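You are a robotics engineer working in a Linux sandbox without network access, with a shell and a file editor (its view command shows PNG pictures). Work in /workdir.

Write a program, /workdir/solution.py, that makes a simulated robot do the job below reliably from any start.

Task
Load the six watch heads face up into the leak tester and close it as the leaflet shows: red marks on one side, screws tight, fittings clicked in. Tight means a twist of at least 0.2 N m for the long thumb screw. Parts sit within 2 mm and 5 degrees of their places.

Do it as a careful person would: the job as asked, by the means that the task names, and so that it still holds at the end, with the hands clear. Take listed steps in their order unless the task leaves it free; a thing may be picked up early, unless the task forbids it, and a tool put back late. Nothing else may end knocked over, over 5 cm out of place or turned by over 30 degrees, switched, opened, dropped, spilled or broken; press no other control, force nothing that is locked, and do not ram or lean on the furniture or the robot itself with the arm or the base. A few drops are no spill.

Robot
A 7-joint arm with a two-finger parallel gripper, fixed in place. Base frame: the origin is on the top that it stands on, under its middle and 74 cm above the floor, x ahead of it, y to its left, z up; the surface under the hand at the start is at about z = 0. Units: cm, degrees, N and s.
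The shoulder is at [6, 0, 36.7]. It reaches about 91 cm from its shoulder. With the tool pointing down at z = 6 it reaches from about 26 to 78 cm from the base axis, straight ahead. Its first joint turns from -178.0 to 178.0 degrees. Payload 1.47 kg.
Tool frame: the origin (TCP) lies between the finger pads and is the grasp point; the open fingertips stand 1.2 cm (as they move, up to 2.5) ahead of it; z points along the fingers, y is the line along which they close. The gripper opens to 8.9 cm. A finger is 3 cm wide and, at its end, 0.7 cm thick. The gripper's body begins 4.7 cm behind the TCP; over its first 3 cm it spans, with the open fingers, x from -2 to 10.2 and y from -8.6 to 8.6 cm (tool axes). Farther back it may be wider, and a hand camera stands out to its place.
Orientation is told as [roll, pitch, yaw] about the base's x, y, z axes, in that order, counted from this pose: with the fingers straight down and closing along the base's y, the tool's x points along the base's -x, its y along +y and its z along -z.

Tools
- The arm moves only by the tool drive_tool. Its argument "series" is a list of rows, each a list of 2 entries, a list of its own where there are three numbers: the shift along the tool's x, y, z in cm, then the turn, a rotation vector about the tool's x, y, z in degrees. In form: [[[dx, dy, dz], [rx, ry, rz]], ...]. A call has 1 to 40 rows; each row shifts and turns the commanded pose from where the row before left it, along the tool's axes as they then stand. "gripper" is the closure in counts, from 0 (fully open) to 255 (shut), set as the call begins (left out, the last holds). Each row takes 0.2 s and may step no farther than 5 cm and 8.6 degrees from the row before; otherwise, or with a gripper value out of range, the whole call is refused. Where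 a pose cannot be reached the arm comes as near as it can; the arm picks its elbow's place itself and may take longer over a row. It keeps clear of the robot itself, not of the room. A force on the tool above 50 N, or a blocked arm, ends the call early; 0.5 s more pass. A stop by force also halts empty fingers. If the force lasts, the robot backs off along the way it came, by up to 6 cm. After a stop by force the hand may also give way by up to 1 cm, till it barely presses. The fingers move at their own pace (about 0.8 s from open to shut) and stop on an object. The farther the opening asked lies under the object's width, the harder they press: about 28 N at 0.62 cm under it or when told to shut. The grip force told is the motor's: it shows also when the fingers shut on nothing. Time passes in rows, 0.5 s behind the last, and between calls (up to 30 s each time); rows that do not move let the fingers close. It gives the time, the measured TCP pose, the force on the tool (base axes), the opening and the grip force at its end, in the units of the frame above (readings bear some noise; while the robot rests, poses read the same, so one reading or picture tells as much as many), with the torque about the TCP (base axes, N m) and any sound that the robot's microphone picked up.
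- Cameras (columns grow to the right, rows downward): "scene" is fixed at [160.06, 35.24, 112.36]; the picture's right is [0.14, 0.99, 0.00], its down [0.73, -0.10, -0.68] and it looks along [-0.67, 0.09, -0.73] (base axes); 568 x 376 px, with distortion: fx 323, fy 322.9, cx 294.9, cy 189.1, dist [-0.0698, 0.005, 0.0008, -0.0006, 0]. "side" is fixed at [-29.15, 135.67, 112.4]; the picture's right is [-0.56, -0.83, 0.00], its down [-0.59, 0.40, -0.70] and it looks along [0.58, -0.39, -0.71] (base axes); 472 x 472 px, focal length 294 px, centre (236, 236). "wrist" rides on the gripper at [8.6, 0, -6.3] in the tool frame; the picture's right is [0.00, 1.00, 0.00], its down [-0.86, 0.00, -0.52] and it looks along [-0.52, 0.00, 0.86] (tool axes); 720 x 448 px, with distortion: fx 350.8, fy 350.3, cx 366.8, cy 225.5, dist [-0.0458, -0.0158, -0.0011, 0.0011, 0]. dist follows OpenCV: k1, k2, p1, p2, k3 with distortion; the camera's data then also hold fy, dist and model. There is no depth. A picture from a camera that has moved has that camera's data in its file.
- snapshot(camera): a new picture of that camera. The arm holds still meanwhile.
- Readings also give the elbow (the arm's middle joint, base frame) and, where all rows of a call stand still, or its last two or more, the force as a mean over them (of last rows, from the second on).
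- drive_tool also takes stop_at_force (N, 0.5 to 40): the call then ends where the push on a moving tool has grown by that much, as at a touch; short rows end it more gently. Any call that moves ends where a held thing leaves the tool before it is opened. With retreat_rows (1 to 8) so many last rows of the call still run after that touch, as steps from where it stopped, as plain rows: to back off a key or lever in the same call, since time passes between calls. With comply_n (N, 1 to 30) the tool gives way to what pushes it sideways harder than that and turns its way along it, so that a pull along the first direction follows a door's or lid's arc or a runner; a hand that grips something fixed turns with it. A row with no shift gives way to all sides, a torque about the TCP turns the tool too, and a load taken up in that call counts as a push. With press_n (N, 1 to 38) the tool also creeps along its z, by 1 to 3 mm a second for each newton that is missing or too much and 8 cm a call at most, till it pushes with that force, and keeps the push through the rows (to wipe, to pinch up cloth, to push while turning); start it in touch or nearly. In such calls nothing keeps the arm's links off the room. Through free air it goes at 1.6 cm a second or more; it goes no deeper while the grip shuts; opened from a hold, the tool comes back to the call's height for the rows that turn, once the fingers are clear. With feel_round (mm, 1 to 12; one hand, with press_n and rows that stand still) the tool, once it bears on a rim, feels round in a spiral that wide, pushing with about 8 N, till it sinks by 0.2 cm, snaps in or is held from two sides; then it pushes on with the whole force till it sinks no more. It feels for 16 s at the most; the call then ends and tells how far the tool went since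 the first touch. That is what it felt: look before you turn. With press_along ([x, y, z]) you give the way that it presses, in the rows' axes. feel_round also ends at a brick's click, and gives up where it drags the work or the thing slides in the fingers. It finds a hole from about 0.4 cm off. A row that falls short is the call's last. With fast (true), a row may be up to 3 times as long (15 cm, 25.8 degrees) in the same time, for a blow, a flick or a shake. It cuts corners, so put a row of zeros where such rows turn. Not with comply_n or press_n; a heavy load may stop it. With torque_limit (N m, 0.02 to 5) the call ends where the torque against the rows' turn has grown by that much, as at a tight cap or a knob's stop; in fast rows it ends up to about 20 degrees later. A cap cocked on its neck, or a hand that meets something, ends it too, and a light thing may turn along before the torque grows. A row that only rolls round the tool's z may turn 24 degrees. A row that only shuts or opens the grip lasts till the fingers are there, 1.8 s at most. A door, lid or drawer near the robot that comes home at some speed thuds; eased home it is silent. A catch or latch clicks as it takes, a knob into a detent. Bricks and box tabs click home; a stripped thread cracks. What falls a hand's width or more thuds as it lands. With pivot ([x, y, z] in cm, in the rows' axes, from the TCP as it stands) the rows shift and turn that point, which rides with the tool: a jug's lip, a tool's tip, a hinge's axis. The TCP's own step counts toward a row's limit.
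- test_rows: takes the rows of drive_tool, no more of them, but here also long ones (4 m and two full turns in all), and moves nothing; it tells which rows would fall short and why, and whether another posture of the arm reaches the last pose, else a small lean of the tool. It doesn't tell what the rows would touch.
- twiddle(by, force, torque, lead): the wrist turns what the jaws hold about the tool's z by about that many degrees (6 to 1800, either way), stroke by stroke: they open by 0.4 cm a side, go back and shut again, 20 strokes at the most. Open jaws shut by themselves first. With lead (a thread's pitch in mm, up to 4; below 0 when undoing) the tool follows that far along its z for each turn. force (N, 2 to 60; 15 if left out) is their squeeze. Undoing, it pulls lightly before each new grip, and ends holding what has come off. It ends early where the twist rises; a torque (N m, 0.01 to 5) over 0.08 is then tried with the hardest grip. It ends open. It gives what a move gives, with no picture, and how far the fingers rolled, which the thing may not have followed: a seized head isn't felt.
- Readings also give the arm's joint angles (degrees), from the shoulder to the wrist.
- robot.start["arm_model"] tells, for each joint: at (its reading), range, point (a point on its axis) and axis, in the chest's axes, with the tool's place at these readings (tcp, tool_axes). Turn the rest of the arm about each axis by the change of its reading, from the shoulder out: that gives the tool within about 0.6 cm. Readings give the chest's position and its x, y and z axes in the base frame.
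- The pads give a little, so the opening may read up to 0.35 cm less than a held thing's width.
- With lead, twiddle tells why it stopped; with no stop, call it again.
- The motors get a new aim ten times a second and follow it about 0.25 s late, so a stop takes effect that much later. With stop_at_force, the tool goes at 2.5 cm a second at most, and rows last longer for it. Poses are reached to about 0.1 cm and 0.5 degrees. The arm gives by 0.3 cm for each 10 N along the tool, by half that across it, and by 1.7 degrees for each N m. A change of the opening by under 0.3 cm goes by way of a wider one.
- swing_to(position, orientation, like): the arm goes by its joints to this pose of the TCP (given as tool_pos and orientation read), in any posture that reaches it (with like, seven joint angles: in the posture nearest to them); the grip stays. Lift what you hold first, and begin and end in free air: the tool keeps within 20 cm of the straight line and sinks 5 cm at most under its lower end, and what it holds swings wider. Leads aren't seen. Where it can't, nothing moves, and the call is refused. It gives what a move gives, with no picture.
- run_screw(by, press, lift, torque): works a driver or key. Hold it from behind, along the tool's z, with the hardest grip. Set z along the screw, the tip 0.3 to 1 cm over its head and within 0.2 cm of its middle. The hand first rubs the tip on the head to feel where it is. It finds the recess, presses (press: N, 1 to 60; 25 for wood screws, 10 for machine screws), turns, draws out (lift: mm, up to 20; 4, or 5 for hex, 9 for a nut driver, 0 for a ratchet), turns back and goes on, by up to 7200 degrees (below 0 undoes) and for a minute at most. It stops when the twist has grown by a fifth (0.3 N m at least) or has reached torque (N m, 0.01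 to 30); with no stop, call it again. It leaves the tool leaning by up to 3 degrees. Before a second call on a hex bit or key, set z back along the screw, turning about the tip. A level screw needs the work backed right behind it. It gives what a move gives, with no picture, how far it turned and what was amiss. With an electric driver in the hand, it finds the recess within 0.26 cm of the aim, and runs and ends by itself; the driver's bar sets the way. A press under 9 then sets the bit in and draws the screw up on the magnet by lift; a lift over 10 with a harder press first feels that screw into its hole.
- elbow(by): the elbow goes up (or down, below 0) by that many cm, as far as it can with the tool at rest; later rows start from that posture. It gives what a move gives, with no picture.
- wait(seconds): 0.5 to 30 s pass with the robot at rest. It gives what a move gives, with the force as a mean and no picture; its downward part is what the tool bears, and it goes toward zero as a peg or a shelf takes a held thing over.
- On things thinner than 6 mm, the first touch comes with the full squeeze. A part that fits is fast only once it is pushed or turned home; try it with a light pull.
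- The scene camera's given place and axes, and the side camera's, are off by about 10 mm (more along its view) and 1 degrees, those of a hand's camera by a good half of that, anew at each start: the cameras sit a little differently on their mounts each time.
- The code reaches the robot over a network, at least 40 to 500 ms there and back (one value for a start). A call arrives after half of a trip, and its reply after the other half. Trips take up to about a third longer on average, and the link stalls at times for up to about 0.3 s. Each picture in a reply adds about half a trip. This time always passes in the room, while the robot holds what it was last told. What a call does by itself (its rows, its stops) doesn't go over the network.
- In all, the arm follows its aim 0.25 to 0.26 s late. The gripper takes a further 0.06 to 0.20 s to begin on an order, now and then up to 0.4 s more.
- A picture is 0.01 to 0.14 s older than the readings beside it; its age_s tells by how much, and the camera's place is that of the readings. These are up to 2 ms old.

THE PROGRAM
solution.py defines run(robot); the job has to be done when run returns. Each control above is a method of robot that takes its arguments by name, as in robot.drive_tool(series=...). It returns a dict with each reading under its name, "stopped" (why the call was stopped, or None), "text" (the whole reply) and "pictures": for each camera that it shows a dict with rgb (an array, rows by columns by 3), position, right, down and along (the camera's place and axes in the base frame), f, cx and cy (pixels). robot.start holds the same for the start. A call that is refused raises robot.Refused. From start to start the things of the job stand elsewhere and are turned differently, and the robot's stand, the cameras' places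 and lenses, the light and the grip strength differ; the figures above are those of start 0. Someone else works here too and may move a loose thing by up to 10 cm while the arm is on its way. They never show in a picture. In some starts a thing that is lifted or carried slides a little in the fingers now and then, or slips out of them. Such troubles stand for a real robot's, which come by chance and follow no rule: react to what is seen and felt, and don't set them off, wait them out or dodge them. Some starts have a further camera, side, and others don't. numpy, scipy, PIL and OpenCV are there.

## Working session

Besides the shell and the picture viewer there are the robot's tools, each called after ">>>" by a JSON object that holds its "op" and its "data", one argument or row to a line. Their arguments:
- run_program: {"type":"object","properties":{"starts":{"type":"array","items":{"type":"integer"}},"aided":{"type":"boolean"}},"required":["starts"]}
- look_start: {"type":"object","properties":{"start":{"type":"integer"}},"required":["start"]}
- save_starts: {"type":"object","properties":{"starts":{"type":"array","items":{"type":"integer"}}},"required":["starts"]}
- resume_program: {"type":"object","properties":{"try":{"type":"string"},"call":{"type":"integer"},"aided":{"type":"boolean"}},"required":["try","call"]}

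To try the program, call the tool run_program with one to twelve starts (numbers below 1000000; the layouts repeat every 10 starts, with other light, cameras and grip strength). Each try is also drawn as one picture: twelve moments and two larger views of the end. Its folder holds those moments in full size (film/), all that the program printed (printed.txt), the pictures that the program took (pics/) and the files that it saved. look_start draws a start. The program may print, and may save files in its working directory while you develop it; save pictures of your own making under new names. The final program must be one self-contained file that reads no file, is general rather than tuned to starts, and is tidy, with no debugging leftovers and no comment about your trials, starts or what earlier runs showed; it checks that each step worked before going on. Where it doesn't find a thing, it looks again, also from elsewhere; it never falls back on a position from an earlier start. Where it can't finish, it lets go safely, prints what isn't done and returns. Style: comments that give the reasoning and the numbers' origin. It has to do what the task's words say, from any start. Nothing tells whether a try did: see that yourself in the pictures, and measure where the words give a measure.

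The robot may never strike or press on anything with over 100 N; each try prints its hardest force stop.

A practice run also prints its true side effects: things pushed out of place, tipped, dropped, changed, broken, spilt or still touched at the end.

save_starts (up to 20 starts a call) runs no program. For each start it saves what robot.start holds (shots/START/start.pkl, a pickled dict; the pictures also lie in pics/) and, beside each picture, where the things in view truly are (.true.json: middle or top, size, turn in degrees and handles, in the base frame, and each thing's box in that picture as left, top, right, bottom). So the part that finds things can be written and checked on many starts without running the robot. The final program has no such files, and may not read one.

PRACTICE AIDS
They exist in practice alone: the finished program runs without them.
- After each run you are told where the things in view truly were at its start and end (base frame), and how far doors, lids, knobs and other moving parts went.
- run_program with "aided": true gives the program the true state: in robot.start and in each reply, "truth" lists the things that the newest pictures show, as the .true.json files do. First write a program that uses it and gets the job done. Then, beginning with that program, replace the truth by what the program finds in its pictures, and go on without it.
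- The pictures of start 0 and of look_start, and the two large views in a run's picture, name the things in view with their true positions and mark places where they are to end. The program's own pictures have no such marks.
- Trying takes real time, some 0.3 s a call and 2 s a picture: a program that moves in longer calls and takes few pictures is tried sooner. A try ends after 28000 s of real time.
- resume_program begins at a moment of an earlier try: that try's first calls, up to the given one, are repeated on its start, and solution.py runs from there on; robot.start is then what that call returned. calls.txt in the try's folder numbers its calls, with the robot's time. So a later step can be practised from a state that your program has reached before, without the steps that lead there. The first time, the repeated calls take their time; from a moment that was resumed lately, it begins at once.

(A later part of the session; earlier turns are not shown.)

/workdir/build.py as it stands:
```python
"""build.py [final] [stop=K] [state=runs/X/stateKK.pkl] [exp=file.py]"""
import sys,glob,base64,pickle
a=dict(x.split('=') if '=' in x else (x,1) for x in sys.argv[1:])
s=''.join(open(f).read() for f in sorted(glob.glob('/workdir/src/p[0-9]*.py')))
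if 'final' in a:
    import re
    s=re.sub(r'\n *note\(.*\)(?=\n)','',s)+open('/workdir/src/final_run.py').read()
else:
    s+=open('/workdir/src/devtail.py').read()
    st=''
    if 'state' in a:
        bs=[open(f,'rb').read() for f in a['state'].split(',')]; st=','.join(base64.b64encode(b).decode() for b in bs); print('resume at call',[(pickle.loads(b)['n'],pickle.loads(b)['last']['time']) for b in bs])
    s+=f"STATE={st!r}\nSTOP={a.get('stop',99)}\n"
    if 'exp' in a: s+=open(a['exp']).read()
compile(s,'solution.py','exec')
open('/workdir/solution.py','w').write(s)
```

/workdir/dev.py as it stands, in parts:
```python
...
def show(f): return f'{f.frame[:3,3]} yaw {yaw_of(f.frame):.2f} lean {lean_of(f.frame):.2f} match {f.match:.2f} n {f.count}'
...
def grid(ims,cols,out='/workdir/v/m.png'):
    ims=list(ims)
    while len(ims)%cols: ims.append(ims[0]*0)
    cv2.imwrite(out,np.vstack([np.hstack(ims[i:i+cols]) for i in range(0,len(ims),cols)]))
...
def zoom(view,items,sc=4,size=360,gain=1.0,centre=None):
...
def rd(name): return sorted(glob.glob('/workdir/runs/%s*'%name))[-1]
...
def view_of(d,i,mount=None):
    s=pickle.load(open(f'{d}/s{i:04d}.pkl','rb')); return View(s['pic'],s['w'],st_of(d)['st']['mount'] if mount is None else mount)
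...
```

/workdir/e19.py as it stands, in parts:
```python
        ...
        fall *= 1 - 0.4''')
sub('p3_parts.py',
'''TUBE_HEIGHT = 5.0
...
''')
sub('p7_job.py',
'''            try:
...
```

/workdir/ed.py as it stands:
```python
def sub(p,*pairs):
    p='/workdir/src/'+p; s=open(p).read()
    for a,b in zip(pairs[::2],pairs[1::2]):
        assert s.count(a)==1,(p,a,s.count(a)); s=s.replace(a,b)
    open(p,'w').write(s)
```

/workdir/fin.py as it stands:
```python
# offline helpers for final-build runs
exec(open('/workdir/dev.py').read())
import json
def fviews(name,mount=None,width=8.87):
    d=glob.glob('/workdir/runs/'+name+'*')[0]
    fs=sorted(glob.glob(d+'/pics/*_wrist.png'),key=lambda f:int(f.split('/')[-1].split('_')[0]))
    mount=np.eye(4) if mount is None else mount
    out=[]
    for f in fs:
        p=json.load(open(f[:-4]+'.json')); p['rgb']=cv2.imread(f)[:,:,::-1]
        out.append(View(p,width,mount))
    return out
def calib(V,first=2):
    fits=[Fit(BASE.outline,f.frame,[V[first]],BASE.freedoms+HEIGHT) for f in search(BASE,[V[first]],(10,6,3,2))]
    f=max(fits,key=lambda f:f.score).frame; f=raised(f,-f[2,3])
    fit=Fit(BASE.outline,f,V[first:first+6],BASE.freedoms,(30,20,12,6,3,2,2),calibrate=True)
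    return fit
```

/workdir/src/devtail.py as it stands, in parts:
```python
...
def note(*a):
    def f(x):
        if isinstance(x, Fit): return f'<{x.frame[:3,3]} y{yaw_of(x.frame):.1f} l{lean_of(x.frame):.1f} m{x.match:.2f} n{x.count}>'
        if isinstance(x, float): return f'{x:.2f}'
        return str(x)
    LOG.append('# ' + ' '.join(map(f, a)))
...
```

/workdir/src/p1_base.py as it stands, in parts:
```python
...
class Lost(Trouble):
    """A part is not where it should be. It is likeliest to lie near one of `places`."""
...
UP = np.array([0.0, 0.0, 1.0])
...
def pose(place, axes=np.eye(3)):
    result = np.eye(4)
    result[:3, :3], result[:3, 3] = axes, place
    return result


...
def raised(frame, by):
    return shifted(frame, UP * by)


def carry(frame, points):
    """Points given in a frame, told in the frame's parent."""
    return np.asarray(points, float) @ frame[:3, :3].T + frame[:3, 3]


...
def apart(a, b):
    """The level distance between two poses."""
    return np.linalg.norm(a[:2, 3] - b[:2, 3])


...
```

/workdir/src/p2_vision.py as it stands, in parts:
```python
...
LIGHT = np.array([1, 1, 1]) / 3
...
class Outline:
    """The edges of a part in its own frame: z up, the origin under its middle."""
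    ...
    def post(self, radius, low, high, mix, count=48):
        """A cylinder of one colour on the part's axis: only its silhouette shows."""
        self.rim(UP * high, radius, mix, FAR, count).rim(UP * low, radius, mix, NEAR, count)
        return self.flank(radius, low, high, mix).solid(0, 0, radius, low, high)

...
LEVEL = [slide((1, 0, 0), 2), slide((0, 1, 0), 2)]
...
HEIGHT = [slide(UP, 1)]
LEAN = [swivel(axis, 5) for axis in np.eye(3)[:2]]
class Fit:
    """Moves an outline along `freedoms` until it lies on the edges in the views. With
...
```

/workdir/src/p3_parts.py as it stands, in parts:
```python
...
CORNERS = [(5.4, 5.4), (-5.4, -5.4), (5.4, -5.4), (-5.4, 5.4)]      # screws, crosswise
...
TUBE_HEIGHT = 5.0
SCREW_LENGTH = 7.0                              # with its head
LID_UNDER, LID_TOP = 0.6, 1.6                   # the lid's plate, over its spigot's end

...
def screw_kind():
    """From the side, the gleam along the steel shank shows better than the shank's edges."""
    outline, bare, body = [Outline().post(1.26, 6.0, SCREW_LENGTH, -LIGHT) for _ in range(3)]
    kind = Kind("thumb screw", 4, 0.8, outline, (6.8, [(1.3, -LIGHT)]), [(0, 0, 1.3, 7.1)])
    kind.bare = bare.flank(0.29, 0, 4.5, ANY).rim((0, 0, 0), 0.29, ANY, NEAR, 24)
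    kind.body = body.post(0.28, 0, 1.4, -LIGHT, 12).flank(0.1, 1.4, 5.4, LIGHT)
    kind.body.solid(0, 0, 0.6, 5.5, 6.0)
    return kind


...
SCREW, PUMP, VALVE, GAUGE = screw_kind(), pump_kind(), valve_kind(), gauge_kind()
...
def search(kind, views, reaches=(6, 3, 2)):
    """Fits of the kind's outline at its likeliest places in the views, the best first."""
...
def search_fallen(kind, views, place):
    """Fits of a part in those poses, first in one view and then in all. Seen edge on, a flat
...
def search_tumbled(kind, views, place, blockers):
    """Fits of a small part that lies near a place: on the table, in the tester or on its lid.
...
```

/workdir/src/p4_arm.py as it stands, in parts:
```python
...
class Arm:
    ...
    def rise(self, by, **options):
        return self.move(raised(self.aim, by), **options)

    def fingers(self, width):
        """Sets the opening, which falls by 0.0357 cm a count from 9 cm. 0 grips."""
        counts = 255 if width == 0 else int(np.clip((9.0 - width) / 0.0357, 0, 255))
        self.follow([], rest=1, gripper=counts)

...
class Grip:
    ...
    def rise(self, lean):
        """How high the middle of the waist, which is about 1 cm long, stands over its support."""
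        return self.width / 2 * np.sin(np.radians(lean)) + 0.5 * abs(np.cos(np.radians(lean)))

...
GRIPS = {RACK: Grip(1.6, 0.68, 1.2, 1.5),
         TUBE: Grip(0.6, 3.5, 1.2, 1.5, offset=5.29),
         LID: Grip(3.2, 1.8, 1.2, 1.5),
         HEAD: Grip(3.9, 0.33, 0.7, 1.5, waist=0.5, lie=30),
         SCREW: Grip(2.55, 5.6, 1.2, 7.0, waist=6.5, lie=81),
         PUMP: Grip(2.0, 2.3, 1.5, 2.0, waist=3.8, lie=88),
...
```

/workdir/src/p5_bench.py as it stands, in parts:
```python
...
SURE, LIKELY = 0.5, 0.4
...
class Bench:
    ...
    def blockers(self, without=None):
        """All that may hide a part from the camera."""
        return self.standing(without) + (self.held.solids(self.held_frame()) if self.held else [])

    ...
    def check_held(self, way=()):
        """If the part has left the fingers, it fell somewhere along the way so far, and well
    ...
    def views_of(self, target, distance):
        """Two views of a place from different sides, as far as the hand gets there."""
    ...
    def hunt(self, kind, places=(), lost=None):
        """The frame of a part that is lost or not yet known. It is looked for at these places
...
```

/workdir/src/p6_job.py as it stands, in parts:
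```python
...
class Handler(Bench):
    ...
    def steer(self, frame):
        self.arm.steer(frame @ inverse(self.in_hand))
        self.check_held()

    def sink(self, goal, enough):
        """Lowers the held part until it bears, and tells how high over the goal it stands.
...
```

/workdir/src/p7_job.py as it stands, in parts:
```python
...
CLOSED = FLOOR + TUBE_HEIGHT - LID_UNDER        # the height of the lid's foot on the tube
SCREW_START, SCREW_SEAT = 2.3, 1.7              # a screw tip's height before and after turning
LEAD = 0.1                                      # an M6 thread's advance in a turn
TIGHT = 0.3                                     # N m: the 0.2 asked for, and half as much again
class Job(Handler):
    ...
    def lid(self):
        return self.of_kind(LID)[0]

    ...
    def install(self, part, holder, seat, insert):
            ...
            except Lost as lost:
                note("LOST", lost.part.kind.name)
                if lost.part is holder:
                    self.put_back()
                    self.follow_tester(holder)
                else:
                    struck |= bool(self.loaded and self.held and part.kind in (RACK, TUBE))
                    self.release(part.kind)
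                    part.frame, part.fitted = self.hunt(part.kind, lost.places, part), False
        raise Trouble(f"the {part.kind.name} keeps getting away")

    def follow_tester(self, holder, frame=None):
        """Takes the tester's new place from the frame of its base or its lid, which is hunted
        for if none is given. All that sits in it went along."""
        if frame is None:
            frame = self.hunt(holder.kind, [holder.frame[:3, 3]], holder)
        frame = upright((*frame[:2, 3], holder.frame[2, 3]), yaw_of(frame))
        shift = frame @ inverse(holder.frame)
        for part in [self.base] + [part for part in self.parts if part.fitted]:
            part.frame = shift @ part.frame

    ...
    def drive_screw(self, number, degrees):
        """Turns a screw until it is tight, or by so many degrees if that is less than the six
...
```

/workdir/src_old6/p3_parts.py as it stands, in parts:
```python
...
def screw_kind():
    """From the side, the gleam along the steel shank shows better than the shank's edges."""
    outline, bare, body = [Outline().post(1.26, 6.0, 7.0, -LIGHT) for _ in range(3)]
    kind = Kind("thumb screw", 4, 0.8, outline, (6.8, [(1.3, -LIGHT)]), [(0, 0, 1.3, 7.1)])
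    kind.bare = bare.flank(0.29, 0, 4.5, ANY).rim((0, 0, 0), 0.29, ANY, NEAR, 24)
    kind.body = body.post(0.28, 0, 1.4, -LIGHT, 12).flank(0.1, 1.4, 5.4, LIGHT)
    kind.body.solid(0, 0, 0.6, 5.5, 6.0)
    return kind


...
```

```bash
cd /workdir; cat lg.sh; for r in 037_start105 037_start108; do echo == $r; grep -nE "^# (felt|TURNED|lid|FAST|REDROP|SPOIL|LOST|SLIP|spot lid|=== STEP|hunt|closer|pressed)|^#T (long|leak tester base|black)" runs/$r/log.txt | awk '/STEP 7/{p=1} p' | cut -c1-200 | head -120; done
```

```text
# lg.sh [run] : compact log
d=$(ls -d /workdir/runs/${1:-}* | tail -1); echo $d
sed -e 's/ T\[[^]]*\]//' -e 's/ q\[[^]]*\]//' -e 's/ t[0-9]* p/ p/' -e 's/the force on the tool changed by as much as was asked; the commanded pose now lies on the rows line,as far along as the tool got/SF/' $d/log.txt
== 037_start105
262:# === STEP 7 tightening the screws call 178
278:# felt 1.90 [0.3 0.6 0.8]
280:# lid [ 36.07 -26.1    5.6 ]
284:#T long thumb screw [30.3, -20.4, 5.3] yaw -17.0 tilt 0 z [1.8, 8.9]
285:#T long thumb screw [41.2, -31.2, 5.8] yaw 60.0 tilt 0 z [2.3, 9.4]
286:#T long thumb screw [41.1, -20.4, 5.8] yaw 71.0 tilt 0 z [2.3, 9.4]
287:#T long thumb screw [30.4, -31.2, 5.8] yaw 30.0 tilt 0 z [2.3, 9.4]
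288:# spot lid <[ 35.82 -25.94   5.6 ] y90.2 l0.0 m0.99 n110> [-0.25  0.16  0.  ]
289:# TURNED 1900.00  1.90
290:# REDROP threaded
300:# FAST thumb screw
305:# REDROP loose
309:#T long thumb screw [30.3, -20.4, 5.3] yaw -16.0 tilt 0 z [1.8, 8.9]
316:# FAST thumb screw
336:# felt 1.80 [ 0.3 -0.2  1.2]
338:# lid [ 35.82 -25.94   5.6 ]
340:#T long thumb screw [41.1, -31.2, 5.2] yaw -13.0 tilt 0 z [1.7, 8.8]
341:# spot lid <[ 35.82 -25.93   5.6 ] y90.0 l0.0 m0.83 n193> [-0.    0.01  0.  ]
342:# TURNED 2208.00 the twist at the wrist rose to the torque asked for 1.80
356:# felt 1.82 [-0.3  0.5  1.4]
358:# lid [ 35.82 -25.93   5.6 ]
360:#T long thumb screw [30.3, -20.4, 5.3] yaw 97.0 tilt 0 z [1.7, 8.8]
361:# spot lid <[ 35.83 -25.92   5.6 ] y90.0 l0.0 m1.00 n106> [0.   0.01 0.  ]
362:# TURNED 189.00 it turns too hard, or the strokes slip, at about 0.24 N m 1.82
376:# felt 1.83 [-0.3 -0.6  0.1]
378:# lid [ 35.83 -25.92   5.6 ]
380:#T long thumb screw [30.3, -20.4, 5.2] yaw 89.0 tilt 0 z [1.7, 8.8]
381:# spot lid <[ 35.83 -25.92   5.6 ] y90.0 l0.0 m0.98 n108> [0.01 0.   0.  ]
382:# TURNED 1.00 the twist at the wrist rose to the torque asked for 1.83
383:# SPOIL
397:# hunt lid [ 36.87 -23.09   5.6 ] <[ 35.85 -25.92   5.63] y90.0 l0.5 m0.71 n573> <[ 35.85 -25.92   5.63] y90.0 l0.5 m0.71 n573> <[ 35.85 -25.92   5.63] y90.0 l0.5 m0.71 n573>
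402:# closer <[ 35.82 -25.92   5.57] y90.0 l0.3 m0.74 n546>
418:# felt 1.82 [-0.2  0.5  1.2]
420:# lid [ 35.82 -25.92   5.6 ]
422:#T long thumb screw [41.1, -20.4, 5.2] yaw 29.0 tilt 0 z [1.7, 8.8]
423:# spot lid <[ 35.83 -25.92   5.6 ] y90.0 l0.0 m1.00 n182> [0.01 0.   0.  ]
424:# TURNED 2183.00 the twist at the wrist rose to the torque asked for 1.82
440:# felt 1.84 [ 0.   0.2 -0.3]
442:# lid [ 35.83 -25.92   5.6 ]
444:#T long thumb screw [30.3, -31.2, 5.2] yaw -4.0 tilt 0 z [1.7, 8.8]
445:# spot lid <[ 35.81 -25.93   5.6 ] y89.9 l0.0 m0.96 n183> [-0.02 -0.01  0.  ]
446:# TURNED 2155.00 the twist at the wrist rose to the torque asked for 1.84
460:# felt 1.81 [-0.1 -0.2  0.1]
462:# lid [ 35.81 -25.93   5.6 ]
464:# spot lid <[ 35.8  -25.91   5.6 ] y89.9 l0.0 m0.88 n194> [-0.01  0.02  0.  ]
465:# TURNED 8.00 the twist at the wrist rose to the torque asked for 1.81
479:# felt 1.83 [-1.2  0.   1.5]
481:# lid [ 35.8  -25.91   5.6 ]
483:#T long thumb screw [30.3, -20.4, 5.2] yaw 90.0 tilt 0 z [1.7, 8.8]
484:# spot lid <[ 35.84 -25.92   5.6 ] y89.9 l0.0 m0.99 n108> [ 0.04 -0.    0.  ]
485:# TURNED 2.00 the twist at the wrist rose to the torque asked for 1.83
499:# felt 1.81 [0.1 0.  0.1]
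501:# lid [ 35.84 -25.92   5.6 ]
503:#T long thumb screw [41.1, -20.4, 5.2] yaw 28.0 tilt 0 z [1.7, 8.8]
504:# spot lid <[ 35.81 -25.92   5.6 ] y89.9 l0.0 m1.00 n181> [-0.03 -0.01  0.  ]
505:# TURNED 1 the twist at the wrist rose to the torque asked for 1.81
506:# === STEP 8 the pump call 349
508:# spot lid <[ 35.81 -25.93   5.6 ] y89.9 l0.0 m1.00 n181> [ 0.   -0.01  0.  ]
522:# spot lid <[ 35.79 -25.92   5.6 ] y90.0 l0.0 m0.99 n168> [-0.03  0.01  0.  ]
537:# pressed [-0.04  0.13 -0.  ] ['snap']
544:# spot lid <[ 35.81 -25.93   5.6 ] y90.0 l0.0 m1.00 n149> [-0.    0.01  0.  ]
546:# LOST hand pump
556:# hunt hand pump [ 35.82 -21.93   7.45] <[ 41.32 -19.23   1.67] y0.0 l10.7 m0.73 n99> <[ 41.32 -19.19   1.68] y-0.0 l11.1 m0.72 n98>
562:# closer <[ 41.29 -19.25   1.23] y-0.2 l10.1 m0.76 n25>
568:# hunt hand pump [37.71 -0.87  0.  ]
575:# hunt hand pump [ 37.7  -50.87   0.  ]
581:# hunt hand pump [ 37.7  -25.87   0.  ]
588:# hunt hand pump [49.71 -0.87  0.  ]
594:# hunt hand pump [ 49.7  -50.87   0.  ]
598:#T black hand pump [35.8, -21.9, 11.4] yaw 42.0 tilt 0 z [7.4, 15.3]
601:# hunt hand pump [ 49.7  -25.87   0.  ]
607:# hunt hand pump [26.71 -0.87  0.  ]
613:# hunt hand pump [ 26.7  -50.87   0.  ]
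620:# hunt hand pump [ 26.7  -25.87   0.  ]
== 037_start108
311:# === STEP 7 tightening the screws call 209
326:# felt 1.91 [1.5 0.5 0.1]
328:# lid [50.99 -9.1   5.6 ]
330:#T long thumb screw [45.6, -14.4, 5.3] yaw 93.0 tilt 0 z [1.8, 8.9]
331:# spot lid <[50.97 -9.19  5.6 ] y179.3 l0.0 m0.86 n173> [-0.02 -0.09  0.  ]
332:# TURNED 1900.00  1.91
333:# REDROP threaded
343:# FAST thumb screw
348:# REDROP loose
358:# FAST thumb screw
378:# felt 1.82 [-0.2  0.1 -0.2]
380:# lid [50.97 -9.19  5.6 ]
382:#T long thumb screw [56.4, -3.6, 5.2] yaw 145.0 tilt 0 z [1.7, 8.8]
383:# spot lid <[50.94 -9.12  5.6 ] y179.4 l0.0 m0.98 n176> [-0.03  0.08  0.  ]
384:# TURNED 2224.00 the twist at the wrist rose to the torque asked for 1.82
387:#T long thumb screw [45.6, -14.4, 5.3] yaw 94.0 tilt 0 z [1.8, 8.9]
399:# felt 1.82 [-0.5 -0.6  0.3]
401:# lid [50.94 -9.12  5.6 ]
403:#T long thumb screw [45.6, -14.4, 5.2] yaw -162.0 tilt 0 z [1.7, 8.8]
404:# spot lid <[50.97 -9.16  5.6 ] y179.3 l0.0 m0.86 n173> [ 0.03 -0.05  0.  ]
405:# TURNED 228.00 the twist at the wrist rose to the torque asked for 1.82
406:# SPOIL
419:# hunt lid [52.   -6.34  5.6 ] <[50.94 -9.1   5.59] y179.3 l0.3 m0.74 n509> <[50.94 -9.1   5.58] y179.3 l0.3 m0.73 n509> <[50.94 -9.1   5.59] y179.3 l0.3 m0.73 n509>
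424:# closer <[50.94 -9.11  5.58] y179.2 l0.2 m0.72 n527>
440:# felt 1.81 [ 0.1 -0.3 -0.7]
442:# lid [50.94 -9.11  5.6 ]
444:#T long thumb screw [45.5, -3.7, 5.2] yaw -163.0 tilt 0 z [1.7, 8.8]
445:# spot lid <[50.89 -9.16  5.6 ] y179.6 l0.0 m1.00 n125> [-0.05 -0.05  0.  ]
446:# TURNED 2184.00 the twist at the wrist rose to the torque asked for 1.81
463:# felt 1.83 [ 0.2  0.3 -0.5]
465:# lid [50.89 -9.16  5.6 ]
467:#T long thumb screw [56.3, -3.6, 5.2] yaw 146.0 tilt 0 z [1.7, 8.8]
468:#T long thumb screw [56.4, -14.4, 5.2] yaw -170.0 tilt 0 z [1.7, 8.8]
469:# spot lid <[50.93 -9.1   5.6 ] y179.3 l0.0 m0.97 n167> [0.04 0.06 0.  ]
470:# TURNED 2174.00 the twist at the wrist rose to the torque asked for 1.83
484:# felt 1.82 [0.1 0.3 0.2]
486:# lid [50.93 -9.1   5.6 ]
488:# spot lid <[50.9  -9.12  5.6 ] y179.6 l0.0 m0.98 n175> [-0.03 -0.02  0.  ]
489:# TURNED 1.00 the twist at the wrist rose to the torque asked for 1.82
503:# felt 1.80 [-0.3  0.6  0.2]
505:# lid [50.9  -9.12  5.6 ]
507:#T long thumb screw [45.6, -14.5, 5.2] yaw -163.0 tilt 0 z [1.7, 8.8]
508:# spot lid <[50.94 -9.18  5.6 ] y179.6 l0.0 m0.87 n172> [ 0.04 -0.06  0.  ]
509:# TURNED 2.00 the twist at the wrist rose to the torque asked for 1.80
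524:# felt 1.83 [0.4 0.2 1.5]
526:# lid [50.94 -9.18  5.6 ]
528:#T long thumb screw [45.5, -3.7, 5.2] yaw -158.0 tilt 0 z [1.7, 8.8]
529:# spot lid <[50.9  -9.15  5.6 ] y179.5 l0.0 m1.00 n126> [-0.04  0.03  0.  ]
530:# TURNED 1.00 the twist at the wrist rose to the torque asked for 1.83
531:# === STEP 8 the pump call 366
533:# spot lid <[50.89 -9.14  5.6 ] y179.6 l0.0 m0.99 n126> [-0.  0.  0.]
546:#T black hand pump [47.3, -9.1, 13.6] yaw -156.0 tilt 1 z [9.7, 17.6]
548:# spot lid <[50.92 -9.15  5.6 ] y179.6 l0.0 m0.95 n109> [ 0.03 -0.    0.  ]
563:# pressed [-0.02  0.04 -0.02] ['snap']
570:#T black hand pump [46.9, -9.1, 11.4] yaw -156.0 tilt 0 z [7.4, 15.3]
571:# spot lid <[50.92 -9.19  5.6 ] y179.3 l0.0 m1.00 n87> [ 0.03 -0.05  0.  ]
573:# LOST hand pump
582:# hunt hand pump [46.89 -9.11  7.45] <[56.56 -2.37  1.6 ] y0.1 l11.8 m0.80 n100> <[ 56.8  -15.73   1.66] y-0.0 l10.8 m0.76 n99> <[ 56.88 -15.73   1.67] y-0.1 l10.9 m0.76 n99>
587:# closer <[56.52 -2.29  1.18] y-0.1 l11.3 m0.64 n22>
593:# closer <[ 56.37 -16.11   1.85] y0.3 l10.8 m0.22 n88>
599:# hunt hand pump [25.89 -7.17  0.  ]
605:# hunt hand pump [75.89 -7.05  0.  ]
610:# hunt hand pump [50.89 -7.11  0.  ]
615:# hunt hand pump [25.86  4.83  0.  ]
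620:# hunt hand pump [75.86  4.95  0.  ]
625:# hunt hand pump [50.86  4.89  0.  ]
632:# hunt hand pump [ 25.91 -18.17   0.  ]
638:# hunt hand pump [ 75.91 -18.05   0.  ]
644:# hunt hand pump [ 50.91 -18.11   0.  ] <[47.33 -9.59  6.06] y125.5 l9.1 m0.66 n178>
650:# closer <[47.43 -9.42  6.29] y125.5 l9.7 m0.52 n153>
```

```bash
cd /workdir && for r in 037_start105 037_start108; do awk '/STEP 8/{p=1} p' runs/$r/log.txt | grep -E "snap$|spot|LOST|hunt|closer" | sed -n 1,22p | cut -c1-130; done
cat > t6.py <<'E'
exec(open('/workdir/fin.py').read())
ims=[]
for name in ('037_start105','037_start108'):
    d=rd(name); L=open(d+'/log.txt').read().split('\n'); k=[i for i,l in enumerate(L) if 'LOST hand pump' in l][0]
    sn=[int(l.split()[0]) for l in L[k:] if re.fullmatch(r'\d+ snap',l)][:2]
    p=np.array(re.search(r'hunt hand pump \[([^]]*)\]','\n'.join(L[k:])).group(1).split(),float)
    V=[view_of(d,i) for i in sn]
    for v in V: print(show(Fit(PUMP.outline,pose(p),[v],LEVEL)),'| body',show(Fit(PUMP.body,pose(p),[v],LEVEL))); ims.append(zoom(v,[(PUMP.outline,pose(p))],sc=2.5,size=400,centre=p+UP*3,gain=1.4))
    f=Fit(PUMP.outline,pose(p),V,LEVEL+HEIGHT+LEAN,(10,6,3,2)); print('both',show(f),f.evidence,f.score)
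    for nm,fits in (('fallen',search_fallen(PUMP,V,p)),('tumbled',search_tumbled(PUMP,V,p,()))):
        print(nm,[ (show(f),f.evidence) for f in fits if apart(f.frame,pose(p))<2][:4])
grid(ims,4)
E
python3 t6.py
```

```text
350 snap
# spot lid <[ 35.81 -25.93   5.6 ] y89.9 l0.0 m1.00 n181> [ 0.   -0.01  0.  ]
353 snap
# spot hand pump <[36.41  5.5   0.8 ] y-0.0 l0.0 m1.00 n92> [-0.07  0.1   0.  ]
360 snap
# spot lid <[ 35.79 -25.92   5.6 ] y90.0 l0.0 m0.99 n168> [-0.03  0.01  0.  ]
377 snap
# spot lid <[ 35.81 -25.93   5.6 ] y90.0 l0.0 m1.00 n149> [-0.    0.01  0.  ]
# spot hand pump <[ 35.77 -21.87   7.37] y-50.0 l0.0 m0.79 n92> [-0.05  0.06 -0.08]
# LOST hand pump
384 snap
386 snap
# hunt hand pump [ 35.82 -21.93   7.45] <[ 41.32 -19.23   1.67] y0.0 l10.7 m0.73 n99> <[ 41.32 -19.19   1.68] y-0.0 l11.1 m0.72 n9
388 snap
391 snap
# closer <[ 41.29 -19.25   1.23] y-0.2 l10.1 m0.76 n25>
393 snap
396 snap
# hunt hand pump [37.71 -0.87  0.  ]
399 snap
402 snap
# hunt hand pump [ 37.7  -50.87   0.  ]
367 snap
# spot lid <[50.89 -9.14  5.6 ] y179.6 l0.0 m0.99 n126> [-0.  0.  0.]
369 snap
# spot hand pump <[20.21 -9.46  0.8 ] y-0.0 l0.0 m0.86 n99> [-0.12 -0.07  0.  ]
376 snap
# spot lid <[50.92 -9.15  5.6 ] y179.6 l0.0 m0.95 n109> [ 0.03 -0.    0.  ]
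386 drive {n10,press_n: 18} t1208 p[46.64,-9.01,12.36] o[0.0,-15.0,169.1] F[-6.6,3.5,18.6] T[0.07,0.1,0.05] w1.98 q[-9,21,-4,126,1
394 snap
# spot lid <[50.92 -9.19  5.6 ] y179.3 l0.0 m1.00 n87> [ 0.03 -0.05  0.  ]
# spot hand pump <[46.82 -9.12  7.42] y19.3 l0.0 m0.84 n101> [-0.1   0.02 -0.03]
# LOST hand pump
400 snap
402 snap
# hunt hand pump [46.89 -9.11  7.45] <[56.56 -2.37  1.6 ] y0.1 l11.8 m0.80 n100> <[ 56.8  -15.73   1.66] y-0.0 l10.8 m0.76 n99> <[
404 snap
406 snap
# closer <[56.52 -2.29  1.18] y-0.1 l11.3 m0.64 n22>
408 snap
411 snap
# closer <[ 56.37 -16.11   1.85] y0.3 l10.8 m0.22 n88>
414 snap
416 snap
[ 35.822 -21.928   7.45 ] yaw -0.00 lean 0.00 match 0.61 n 66 | body [ 35.899 -21.926   7.45 ] yaw -0.00 lean 0.00 match 0.54 n 69
[ 35.809 -21.965   7.45 ] yaw -0.00 lean 0.00 match 0.72 n 67 | body [ 35.838 -22.03    7.45 ] yaw -0.00 lean 0.00 match 0.70 n 69
both [ 36.261 -22.219   7.421] yaw -0.08 lean 4.38 match 0.54 n 148 12 0.47619047619047616
fallen []
tumbled []
[46.959 -9.102  7.45 ] yaw -0.00 lean 0.00 match 0.67 n 66 | body [47.02  -9.071  7.45 ] yaw -0.00 lean 0.00 match 0.50 n 72
[46.956 -9.133  7.45 ] yaw -0.00 lean 0.00 match 0.74 n 68 | body [47.009 -9.203  7.45 ] yaw -0.00 lean 0.00 match 0.60 n 72
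both [47.457 -9.221  7.331] yaw -0.03 lean 4.65 match 0.54 n 150 12 0.4764705882352941
fallen []
tumbled []
```

View /workdir/v/m.png

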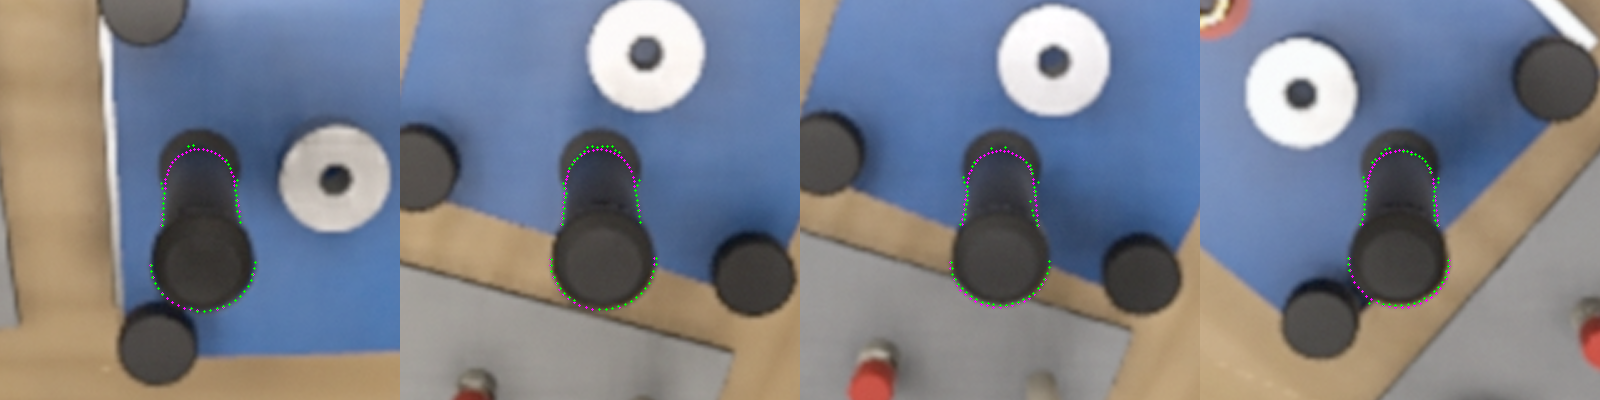

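```bash
cd /workdir && cat > e20.py <<'E'
from ed import sub
sub('p3_parts.py','''SCREW_LENGTH = 7.0                              # with its head
''','','Outline().post(1.26, 6.0, SCREW_LENGTH, -LIGHT)','Outline().post(1.26, 6.0, 7.0, -LIGHT)')
sub('p7_job.py',
'''LEAD = 0.1 ''','''SCREW_LENGTH = 7.1                              # with its head
LEAD = 0.1 ''',
'''                    part.frame, part.fitted = self.hunt(part.kind, lost.places, part), False
''','''                    part.frame, part.fitted = self.find_again(part, goal, lost.places), False
''',
'''    def follow_tester(''','''    def find_again(self, part, goal, places):
        """The frame of a lost part. A slim one that has dropped into its hole or socket shows
        too little of itself for a search, so it is first looked for just there."""
        kind = part.kind
        if kind in (SCREW, PUMP, VALVE, GAUGE) and not part.shunned:
            views = self.views_of(carry(goal, UP * kind.rings[0] / 2), 20)
            fit = Fit(kind.outline, goal, views, LEVEL + HEIGHT, blockers=self.blockers(part))
            note("seat", kind.name, fit, fit.score)
            if fit.score > SURE and np.linalg.norm((fit.frame - goal)[:3, 3] * (3, 3, 1)) < 1:
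                return fit.frame
        return self.hunt(kind, places, part)

    def follow_tester(''')
E
python3 e20.py && cat > exfast.py <<'E'

# practice harness: lid parts are let fall right over their holes; clicked fittings are thought lost once
_bring, _let_go, _find = Job.bring, Job.let_go, Job.find_again
def bring(self, goal, entry, holder):
    part = self.held
    goal = _bring(self, goal, entry, holder)
    if holder is self.lid and not getattr(part, 'dropped', 0) and (part.kind is not SCREW or len(self.screws) == 1):
        part.dropped = 1
        self.steer(raised(goal, entry + 0.3)); self.sink(raised(goal, entry - 0.3), 0.1)
        note('DROP', part.kind.name)
        self.arm.fingers(GRIPS[part.kind].width + 1); self.arm.rise(8); self.arm.fingers(0); self.check_held()
    return goal
def let_go(self, frame, holder, within):
    part = self.held
    view = _let_go(self, frame, holder, within)
    if part.kind in (PUMP, VALVE, GAUGE): raise Lost(part, [frame[:3, 3]])
    return view
_next = Job.next_part
def next_part(self, kind):
    part = _next(self, kind)
    if kind in (PUMP, VALVE, GAUGE) or kind is SCREW and len(self.screws) == 2:
        seat = {PUMP: (4, 0, 1.85), VALVE: (-4, 0, 1.85), GAUGE: (0, 0, 2.3), SCREW: (*CORNERS[2], 2.75 - CLOSED)}[kind]
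        note('EMPTY seat'); _hunt, self.hunt = self.hunt, lambda *a: None
        self.find_again(part, self.lid.frame @ pose(seat), []); del self.hunt
    return part
Job.bring, Job.let_go, Job.next_part = bring, let_go, next_part
_steps = Job.steps
Job.steps = lambda self: [(n, f if k not in (2, 3) else (lambda: None)) for k, (n, f) in enumerate(_steps(self))]
Job.tighten = lambda self: [self.drive_screw(n, 2900) for n in (0, 1)]
E
python3 build.py exp=exfast.py
```

```text
(no output)
```

>>> {"op": "run_program", "data": {
  "starts": [102,107,108],
  "aided": true
}}

```text
start 102: the program ran to its end; ended at 1676 s after 735 calls; force stops 0; side effects: none; picture: runs/038_start102/film.png
truly, at the start (base frame, cm): round watch rack middle [0.7, -46.5, 1.8], turned 1.0 degrees; round watch rack middle [15.1, -46.3, 1.8], turned 1.0 degrees; clear chamber tube middle [15.9, -31.7, 3.1], turned 1.0 degrees; blue chamber lid middle [0.3, -31.9, 2.2], turned 1.0 degrees; sealed watch head middle [51.8, -50.7, 1.5], turned 68.0 degrees; sealed watch head middle [59.3, -51.1, 1.5], turned 91.0 degrees; sealed watch head middle [66.7, -51.4, 1.5], turned 114.0 degrees; sealed watch head middle [52.1, -43.8, 1.5], turned 137.0 degrees; sealed watch head middle [59.5, -44.1, 1.5], turned 160.0 degrees; sealed watch head middle [67.0, -44.4, 1.5], turned -177.0 degrees; long thumb screw middle [51.8, -29.0, 4.4], turned -2.0 degrees; long thumb screw middle [57.4, -29.3, 4.4], turned -2.0 degrees; long thumb screw middle [63.0, -29.5, 4.4], turned -2.0 degrees; long thumb screw middle [68.6, -29.7, 4.4], turned -2.0 degrees; pressure gauge middle [59.9, -36.4, 2.4], turned -2.0 degrees; red bleed valve middle [52.4, -36.1, 2.3], turned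 -2.0 degrees
truly, at the end (base frame, cm): round watch rack middle [0.7, -46.5, 1.8], turned 1.0 degrees; round watch rack middle [15.1, -46.3, 1.8], turned 1.0 degrees; clear chamber tube middle [33.7, -35.6, 3.7], turned 19.0 degrees; blue chamber lid middle [33.8, -35.5, 7.7], turned -3.0 degrees; sealed watch head middle [51.8, -50.7, 1.5], turned 68.0 degrees; sealed watch head middle [59.2, -51.1, 1.5], turned 91.0 degrees; sealed watch head middle [66.7, -51.4, 1.5], turned 114.0 degrees; sealed watch head middle [52.1, -43.8, 1.5], turned 137.0 degrees; sealed watch head middle [59.5, -44.1, 1.5], turned 160.0 degrees; sealed watch head middle [67.0, -44.4, 1.5], turned -177.0 degrees; long thumb screw middle [39.4, -30.4, 5.1], turned -97.0 degrees; long thumb screw middle [36.3, -50.0, 0.9], turned -82.0 degrees; long thumb screw middle [38.8, -41.2, 5.8], turned -17.0 degrees; long thumb screw middle [28.6, -29.8, 5.8], turned -23.0 degrees; pressure gauge middle [59.9, -36.4, 2.4], turned -2.0 degrees; red bleed valve middle [52.4, -36.1, 2.3], turned -2.0 degrees
# === STEP 7 tightening the screws call 238  File "solution.py", line 1605, in install
    raise Trouble(f"the {part.kind.name} keeps getting away")
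<run_path>.Trouble: the thumb screw keeps getting away

start 107: the program ran to its end; ended at 1797 s after 740 calls; force stops 0; side effects: none; picture: runs/038_start107/film.png
truly, at the start (base frame, cm): round watch rack middle [76.0, -9.8, 1.8], turned 139.0 degrees; round watch rack middle [65.1, -0.4, 1.8], turned 139.0 degrees; clear chamber tube middle [54.8, -10.8, 3.1], turned 139.0 degrees; blue chamber lid middle [66.6, -21.0, 2.2], turned 139.0 degrees; sealed watch head middle [40.7, 31.8, 1.5], turned -155.0 degrees; sealed watch head middle [35.4, 37.1, 1.5], turned -132.0 degrees; sealed watch head middle [30.1, 42.4, 1.5], turned -109.0 degrees; sealed watch head middle [35.7, 26.9, 1.5], turned -86.0 degrees; sealed watch head middle [30.4, 32.2, 1.5], turned -63.0 degrees; sealed watch head middle [25.1, 37.5, 1.5], turned -40.0 degrees; long thumb screw middle [26.0, 15.8, 4.4], turned 135.0 degrees; long thumb screw middle [22.0, 19.8, 4.4], turned 135.0 degrees; long thumb screw middle [18.0, 23.8, 4.4], turned 135.0 degrees; long thumb screw middle [14.1, 27.7, 4.4], turned 135.0 degrees; pressure gauge middle [25.0, 26.7, 2.4], turned 135.0 degrees; red bleed valve middle [30.3, 21.4, 2.3], turned 135.0 degrees
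truly, at the end (base frame, cm): round watch rack middle [76.0, -9.8, 1.8], turned 139.0 degrees; round watch rack middle [65.1, -0.4, 1.8], turned 139.0 degrees; clear chamber tube middle [43.8, 7.1, 3.7], turned 165.0 degrees; blue chamber lid middle [43.7, 7.1, 7.7], turned 135.0 degrees; sealed watch head middle [40.7, 31.8, 1.5], turned -155.0 degrees; sealed watch head middle [35.4, 37.1, 1.5], turned -132.0 degrees; sealed watch head middle [30.1, 42.4, 1.5], turned -109.0 degrees; sealed watch head middle [35.7, 26.9, 1.5], turned -86.0 degrees; sealed watch head middle [30.4, 32.2, 1.5], turned -63.0 degrees; sealed watch head middle [25.1, 37.5, 1.5], turned -40.0 degrees; long thumb screw middle [36.2, 7.1, 5.1], turned 41.0 degrees; long thumb screw middle [44.9, 8.4, 8.6], turned -133.0 degrees; long thumb screw middle [43.8, 14.7, 5.8], turned 109.0 degrees; long thumb screw middle [43.8, -0.5, 5.9], turned 66.0 degrees; pressure gauge middle [25.0, 26.7, 2.4], turned 135.0 degrees; red bleed valve middle [30.3, 21.4, 2.3], turned 135.0 degrees
# === STEP 8 the pump call 444 
  File "solution.py", line 1605, in install
    raise Trouble(f"the {part.kind.name} keeps getting away")
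<run_path>.Trouble: the hand pump keeps getting away

start 108: the program ran to its end; ended at 721 s after 299 calls; force stops 0; side effects: none; picture: runs/038_start108/film.png
truly, at the start (base frame, cm): round watch rack middle [86.4, 3.3, 1.8], turned -179.0 degrees; round watch rack middle [72.0, 3.1, 1.8], turned -179.0 degrees; clear chamber tube middle [71.2, -11.5, 3.1], turned -179.0 degrees; blue chamber lid middle [86.8, -11.3, 2.2], turned -179.0 degrees; sealed watch head middle [34.1, 6.5, 1.5], turned -105.0 degrees; sealed watch head middle [26.6, 5.9, 1.5], turned -82.0 degrees; sealed watch head middle [19.2, 5.3, 1.5], turned -59.0 degrees; sealed watch head middle [34.7, -0.4, 1.5], turned -36.0 degrees; sealed watch head middle [27.2, -1.1, 1.5], turned -13.0 degrees; sealed watch head middle [19.7, -1.7, 1.5], turned 10.0 degrees; long thumb screw middle [36.8, -15.0, 4.4], turned -175.0 degrees; long thumb screw middle [31.2, -15.5, 4.4], turned -175.0 degrees; long thumb screw middle [25.6, -15.9, 4.4], turned -175.0 degrees; long thumb screw middle [20.1, -16.4, 4.4], turned -175.0 degrees; pressure gauge middle [27.9, -8.7, 2.4], turned -175.0 degrees; red bleed valve middle [35.3, -8.1, 2.3], turned -175.0 degrees
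truly, at the end (base frame, cm): round watch rack middle [86.4, 3.3, 1.8], turned -179.0 degrees; round watch rack middle [72.0, 3.1, 1.8], turned -179.0 degrees; clear chamber tube middle [51.0, -9.0, 3.7], turned 169.0 degrees; blue chamber lid middle [50.9, -9.2, 7.9], turned 180.0 degrees; sealed watch head middle [34.2, 6.6, 1.5], turned -105.0 degrees; sealed watch head middle [26.7, 6.0, 1.5], turned -82.0 degrees; sealed watch head middle [19.2, 5.3, 1.5], turned -59.0 degrees; sealed watch head middle [34.8, -0.4, 1.5], turned -36.0 degrees; sealed watch head middle [27.3, -1.0, 1.5], turned -13.0 degrees; sealed watch head middle [19.8, -1.6, 1.5], turned 10.0 degrees; long thumb screw middle [45.6, -14.4, 5.1], turned -24.0 degrees; long thumb screw middle [56.4, -3.7, 6.9], turned -144.0 degrees; long thumb screw middle [45.6, -3.6, 6.0], turned -128.0 degrees; long thumb screw middle [56.3, -14.5, 5.9], turned -136.0 degrees; pressure gauge middle [27.9, -8.7, 2.4], turned -175.0 degrees; red bleed valve middle [35.4, -8.0, 2.3], turned -175.0 degrees
# === STEP 7 tightening the screws call 199 ~~~~~^^^^^^^^^
  File "solution.py", line 1755, in drive_screw
    raise Trouble("a screw does not come tight")
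<run_path>.Trouble: a screw does not come tight
```

```bash
cd /workdir; for r in 038_start102 038_start107 038_start108; do echo == $r; grep -E "^# (felt|TURNED|FAST|DROP|EMPTY|seat|LOST|SLIP|=== STEP|pressed)|^#T (blue)" runs/$r/log.txt | awk '/STEP 6/{p=1} p' | cut -c1-150 | head -34; done
```

```text
== 038_start102
# === STEP 6 putting in the screws call 71
# DROP thumb screw
# SLIP thumb screw [array([ 28.91, -41.34,   0.  ])]
# LOST thumb screw
# seat thumb screw <[ 28.96 -41.57   1.81] y0.7 l0.0 m0.89 n100> 0.74
# EMPTY seat
# seat thumb screw <[ 39.32 -41.31   2.66] y0.3 l0.0 m0.13 n100> 0.11
# === STEP 7 tightening the screws call 238
# felt 1.61 [-0.2  0.1 -0.1]
#T blue chamber lid [34.1, -35.8, 7.7] yaw 0.0 tilt 5 z [5.3, 10.1]
# TURNED 2601.00 the twist at the wrist rose to the torque asked for 1.61
# felt 2.96 [ 0.5 -1.3  2.1]
# TURNED 2900.00  2.96
# LOST thumb screw
# seat thumb screw <[ 28.82 -41.57   2.91] y0.5 l0.0 m0.15 n100> 0.12
# LOST thumb screw
# seat thumb screw <[ 28.86 -41.11   2.87] y0.5 l0.0 m0.93 n100> 0.78
# LOST thumb screw
# seat thumb screw <[ 28.76 -41.25   2.92] y-0.8 l0.0 m0.95 n100> 0.79
#T blue chamber lid [33.8, -35.4, 7.7] yaw -3.0 tilt 5 z [5.3, 10.1]
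# LOST thumb screw
# seat thumb screw <[ 28.44 -41.02   2.32] y-0.8 l0.0 m0.13 n100> 0.11
# LOST lid
# LOST lid
# LOST lid
== 038_start107
# === STEP 6 putting in the screws call 74
# DROP thumb screw
# SLIP thumb screw [array([51.69,  7.41,  0.  ])]
# LOST thumb screw
# seat thumb screw <[51.59  7.54  3.89] y135.7 l0.0 m0.13 n101> 0.11
# EMPTY seat
# seat thumb screw <[44.01 14.92  3.38] y135.2 l0.0 m0.11 n100> 0.09
# === STEP 7 tightening the screws call 207
# felt 1.60 [0.4 0.1 0.6]
#T blue chamber lid [43.7, 7.1, 7.7] yaw 135.0 tilt 5 z [5.3, 10.2]
# TURNED 2603.00 the twist at the wrist rose to the torque asked for 1.60
# felt 2.93 [-0.4 -0.3  1. ]
# TURNED 2001.00 the grip shut on nothing 2.93
# LOST thumb screw
# seat thumb screw <[50.95  6.83  2.54] y132.3 l0.0 m0.21 n100> 0.17
# felt 1.37 [ 0.3 -0.2  0.7]
# TURNED 3.00 the twist at the wrist rose to the torque asked for 1.37
# === STEP 8 the pump call 444
# EMPTY seat
# seat hand pump <[40.45  9.92  7.64] y133.2 l0.0 m0.20 n128> 0.17
# LOST lid
# LOST lid
# LOST lid
# LOST lid
# LOST lid
# LOST lid
# LOST lid
# LOST lid
# LOST lid
== 038_start108
# === STEP 6 putting in the screws call 79
# DROP thumb screw
# SLIP thumb screw [array([56.5 , -3.79,  0.  ])]
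# LOST thumb screw
# seat thumb screw <[56.39 -3.66  2.34] y-179.9 l0.0 m0.79 n100> 0.66
# FAST thumb screw
# EMPTY seat
# seat thumb screw <[45.66 -3.55  2.6 ] y-179.9 l0.0 m0.06 n100> 0.05
# === STEP 7 tightening the screws call 199
# felt 1.58 [ 0.2 -0.1  0.2]
#T blue chamber lid [50.9, -9.2, 7.9] yaw 180.0 tilt 7 z [5.1, 10.6]
# TURNED 2685.00 the twist at the wrist rose to the torque asked for 1.58
```

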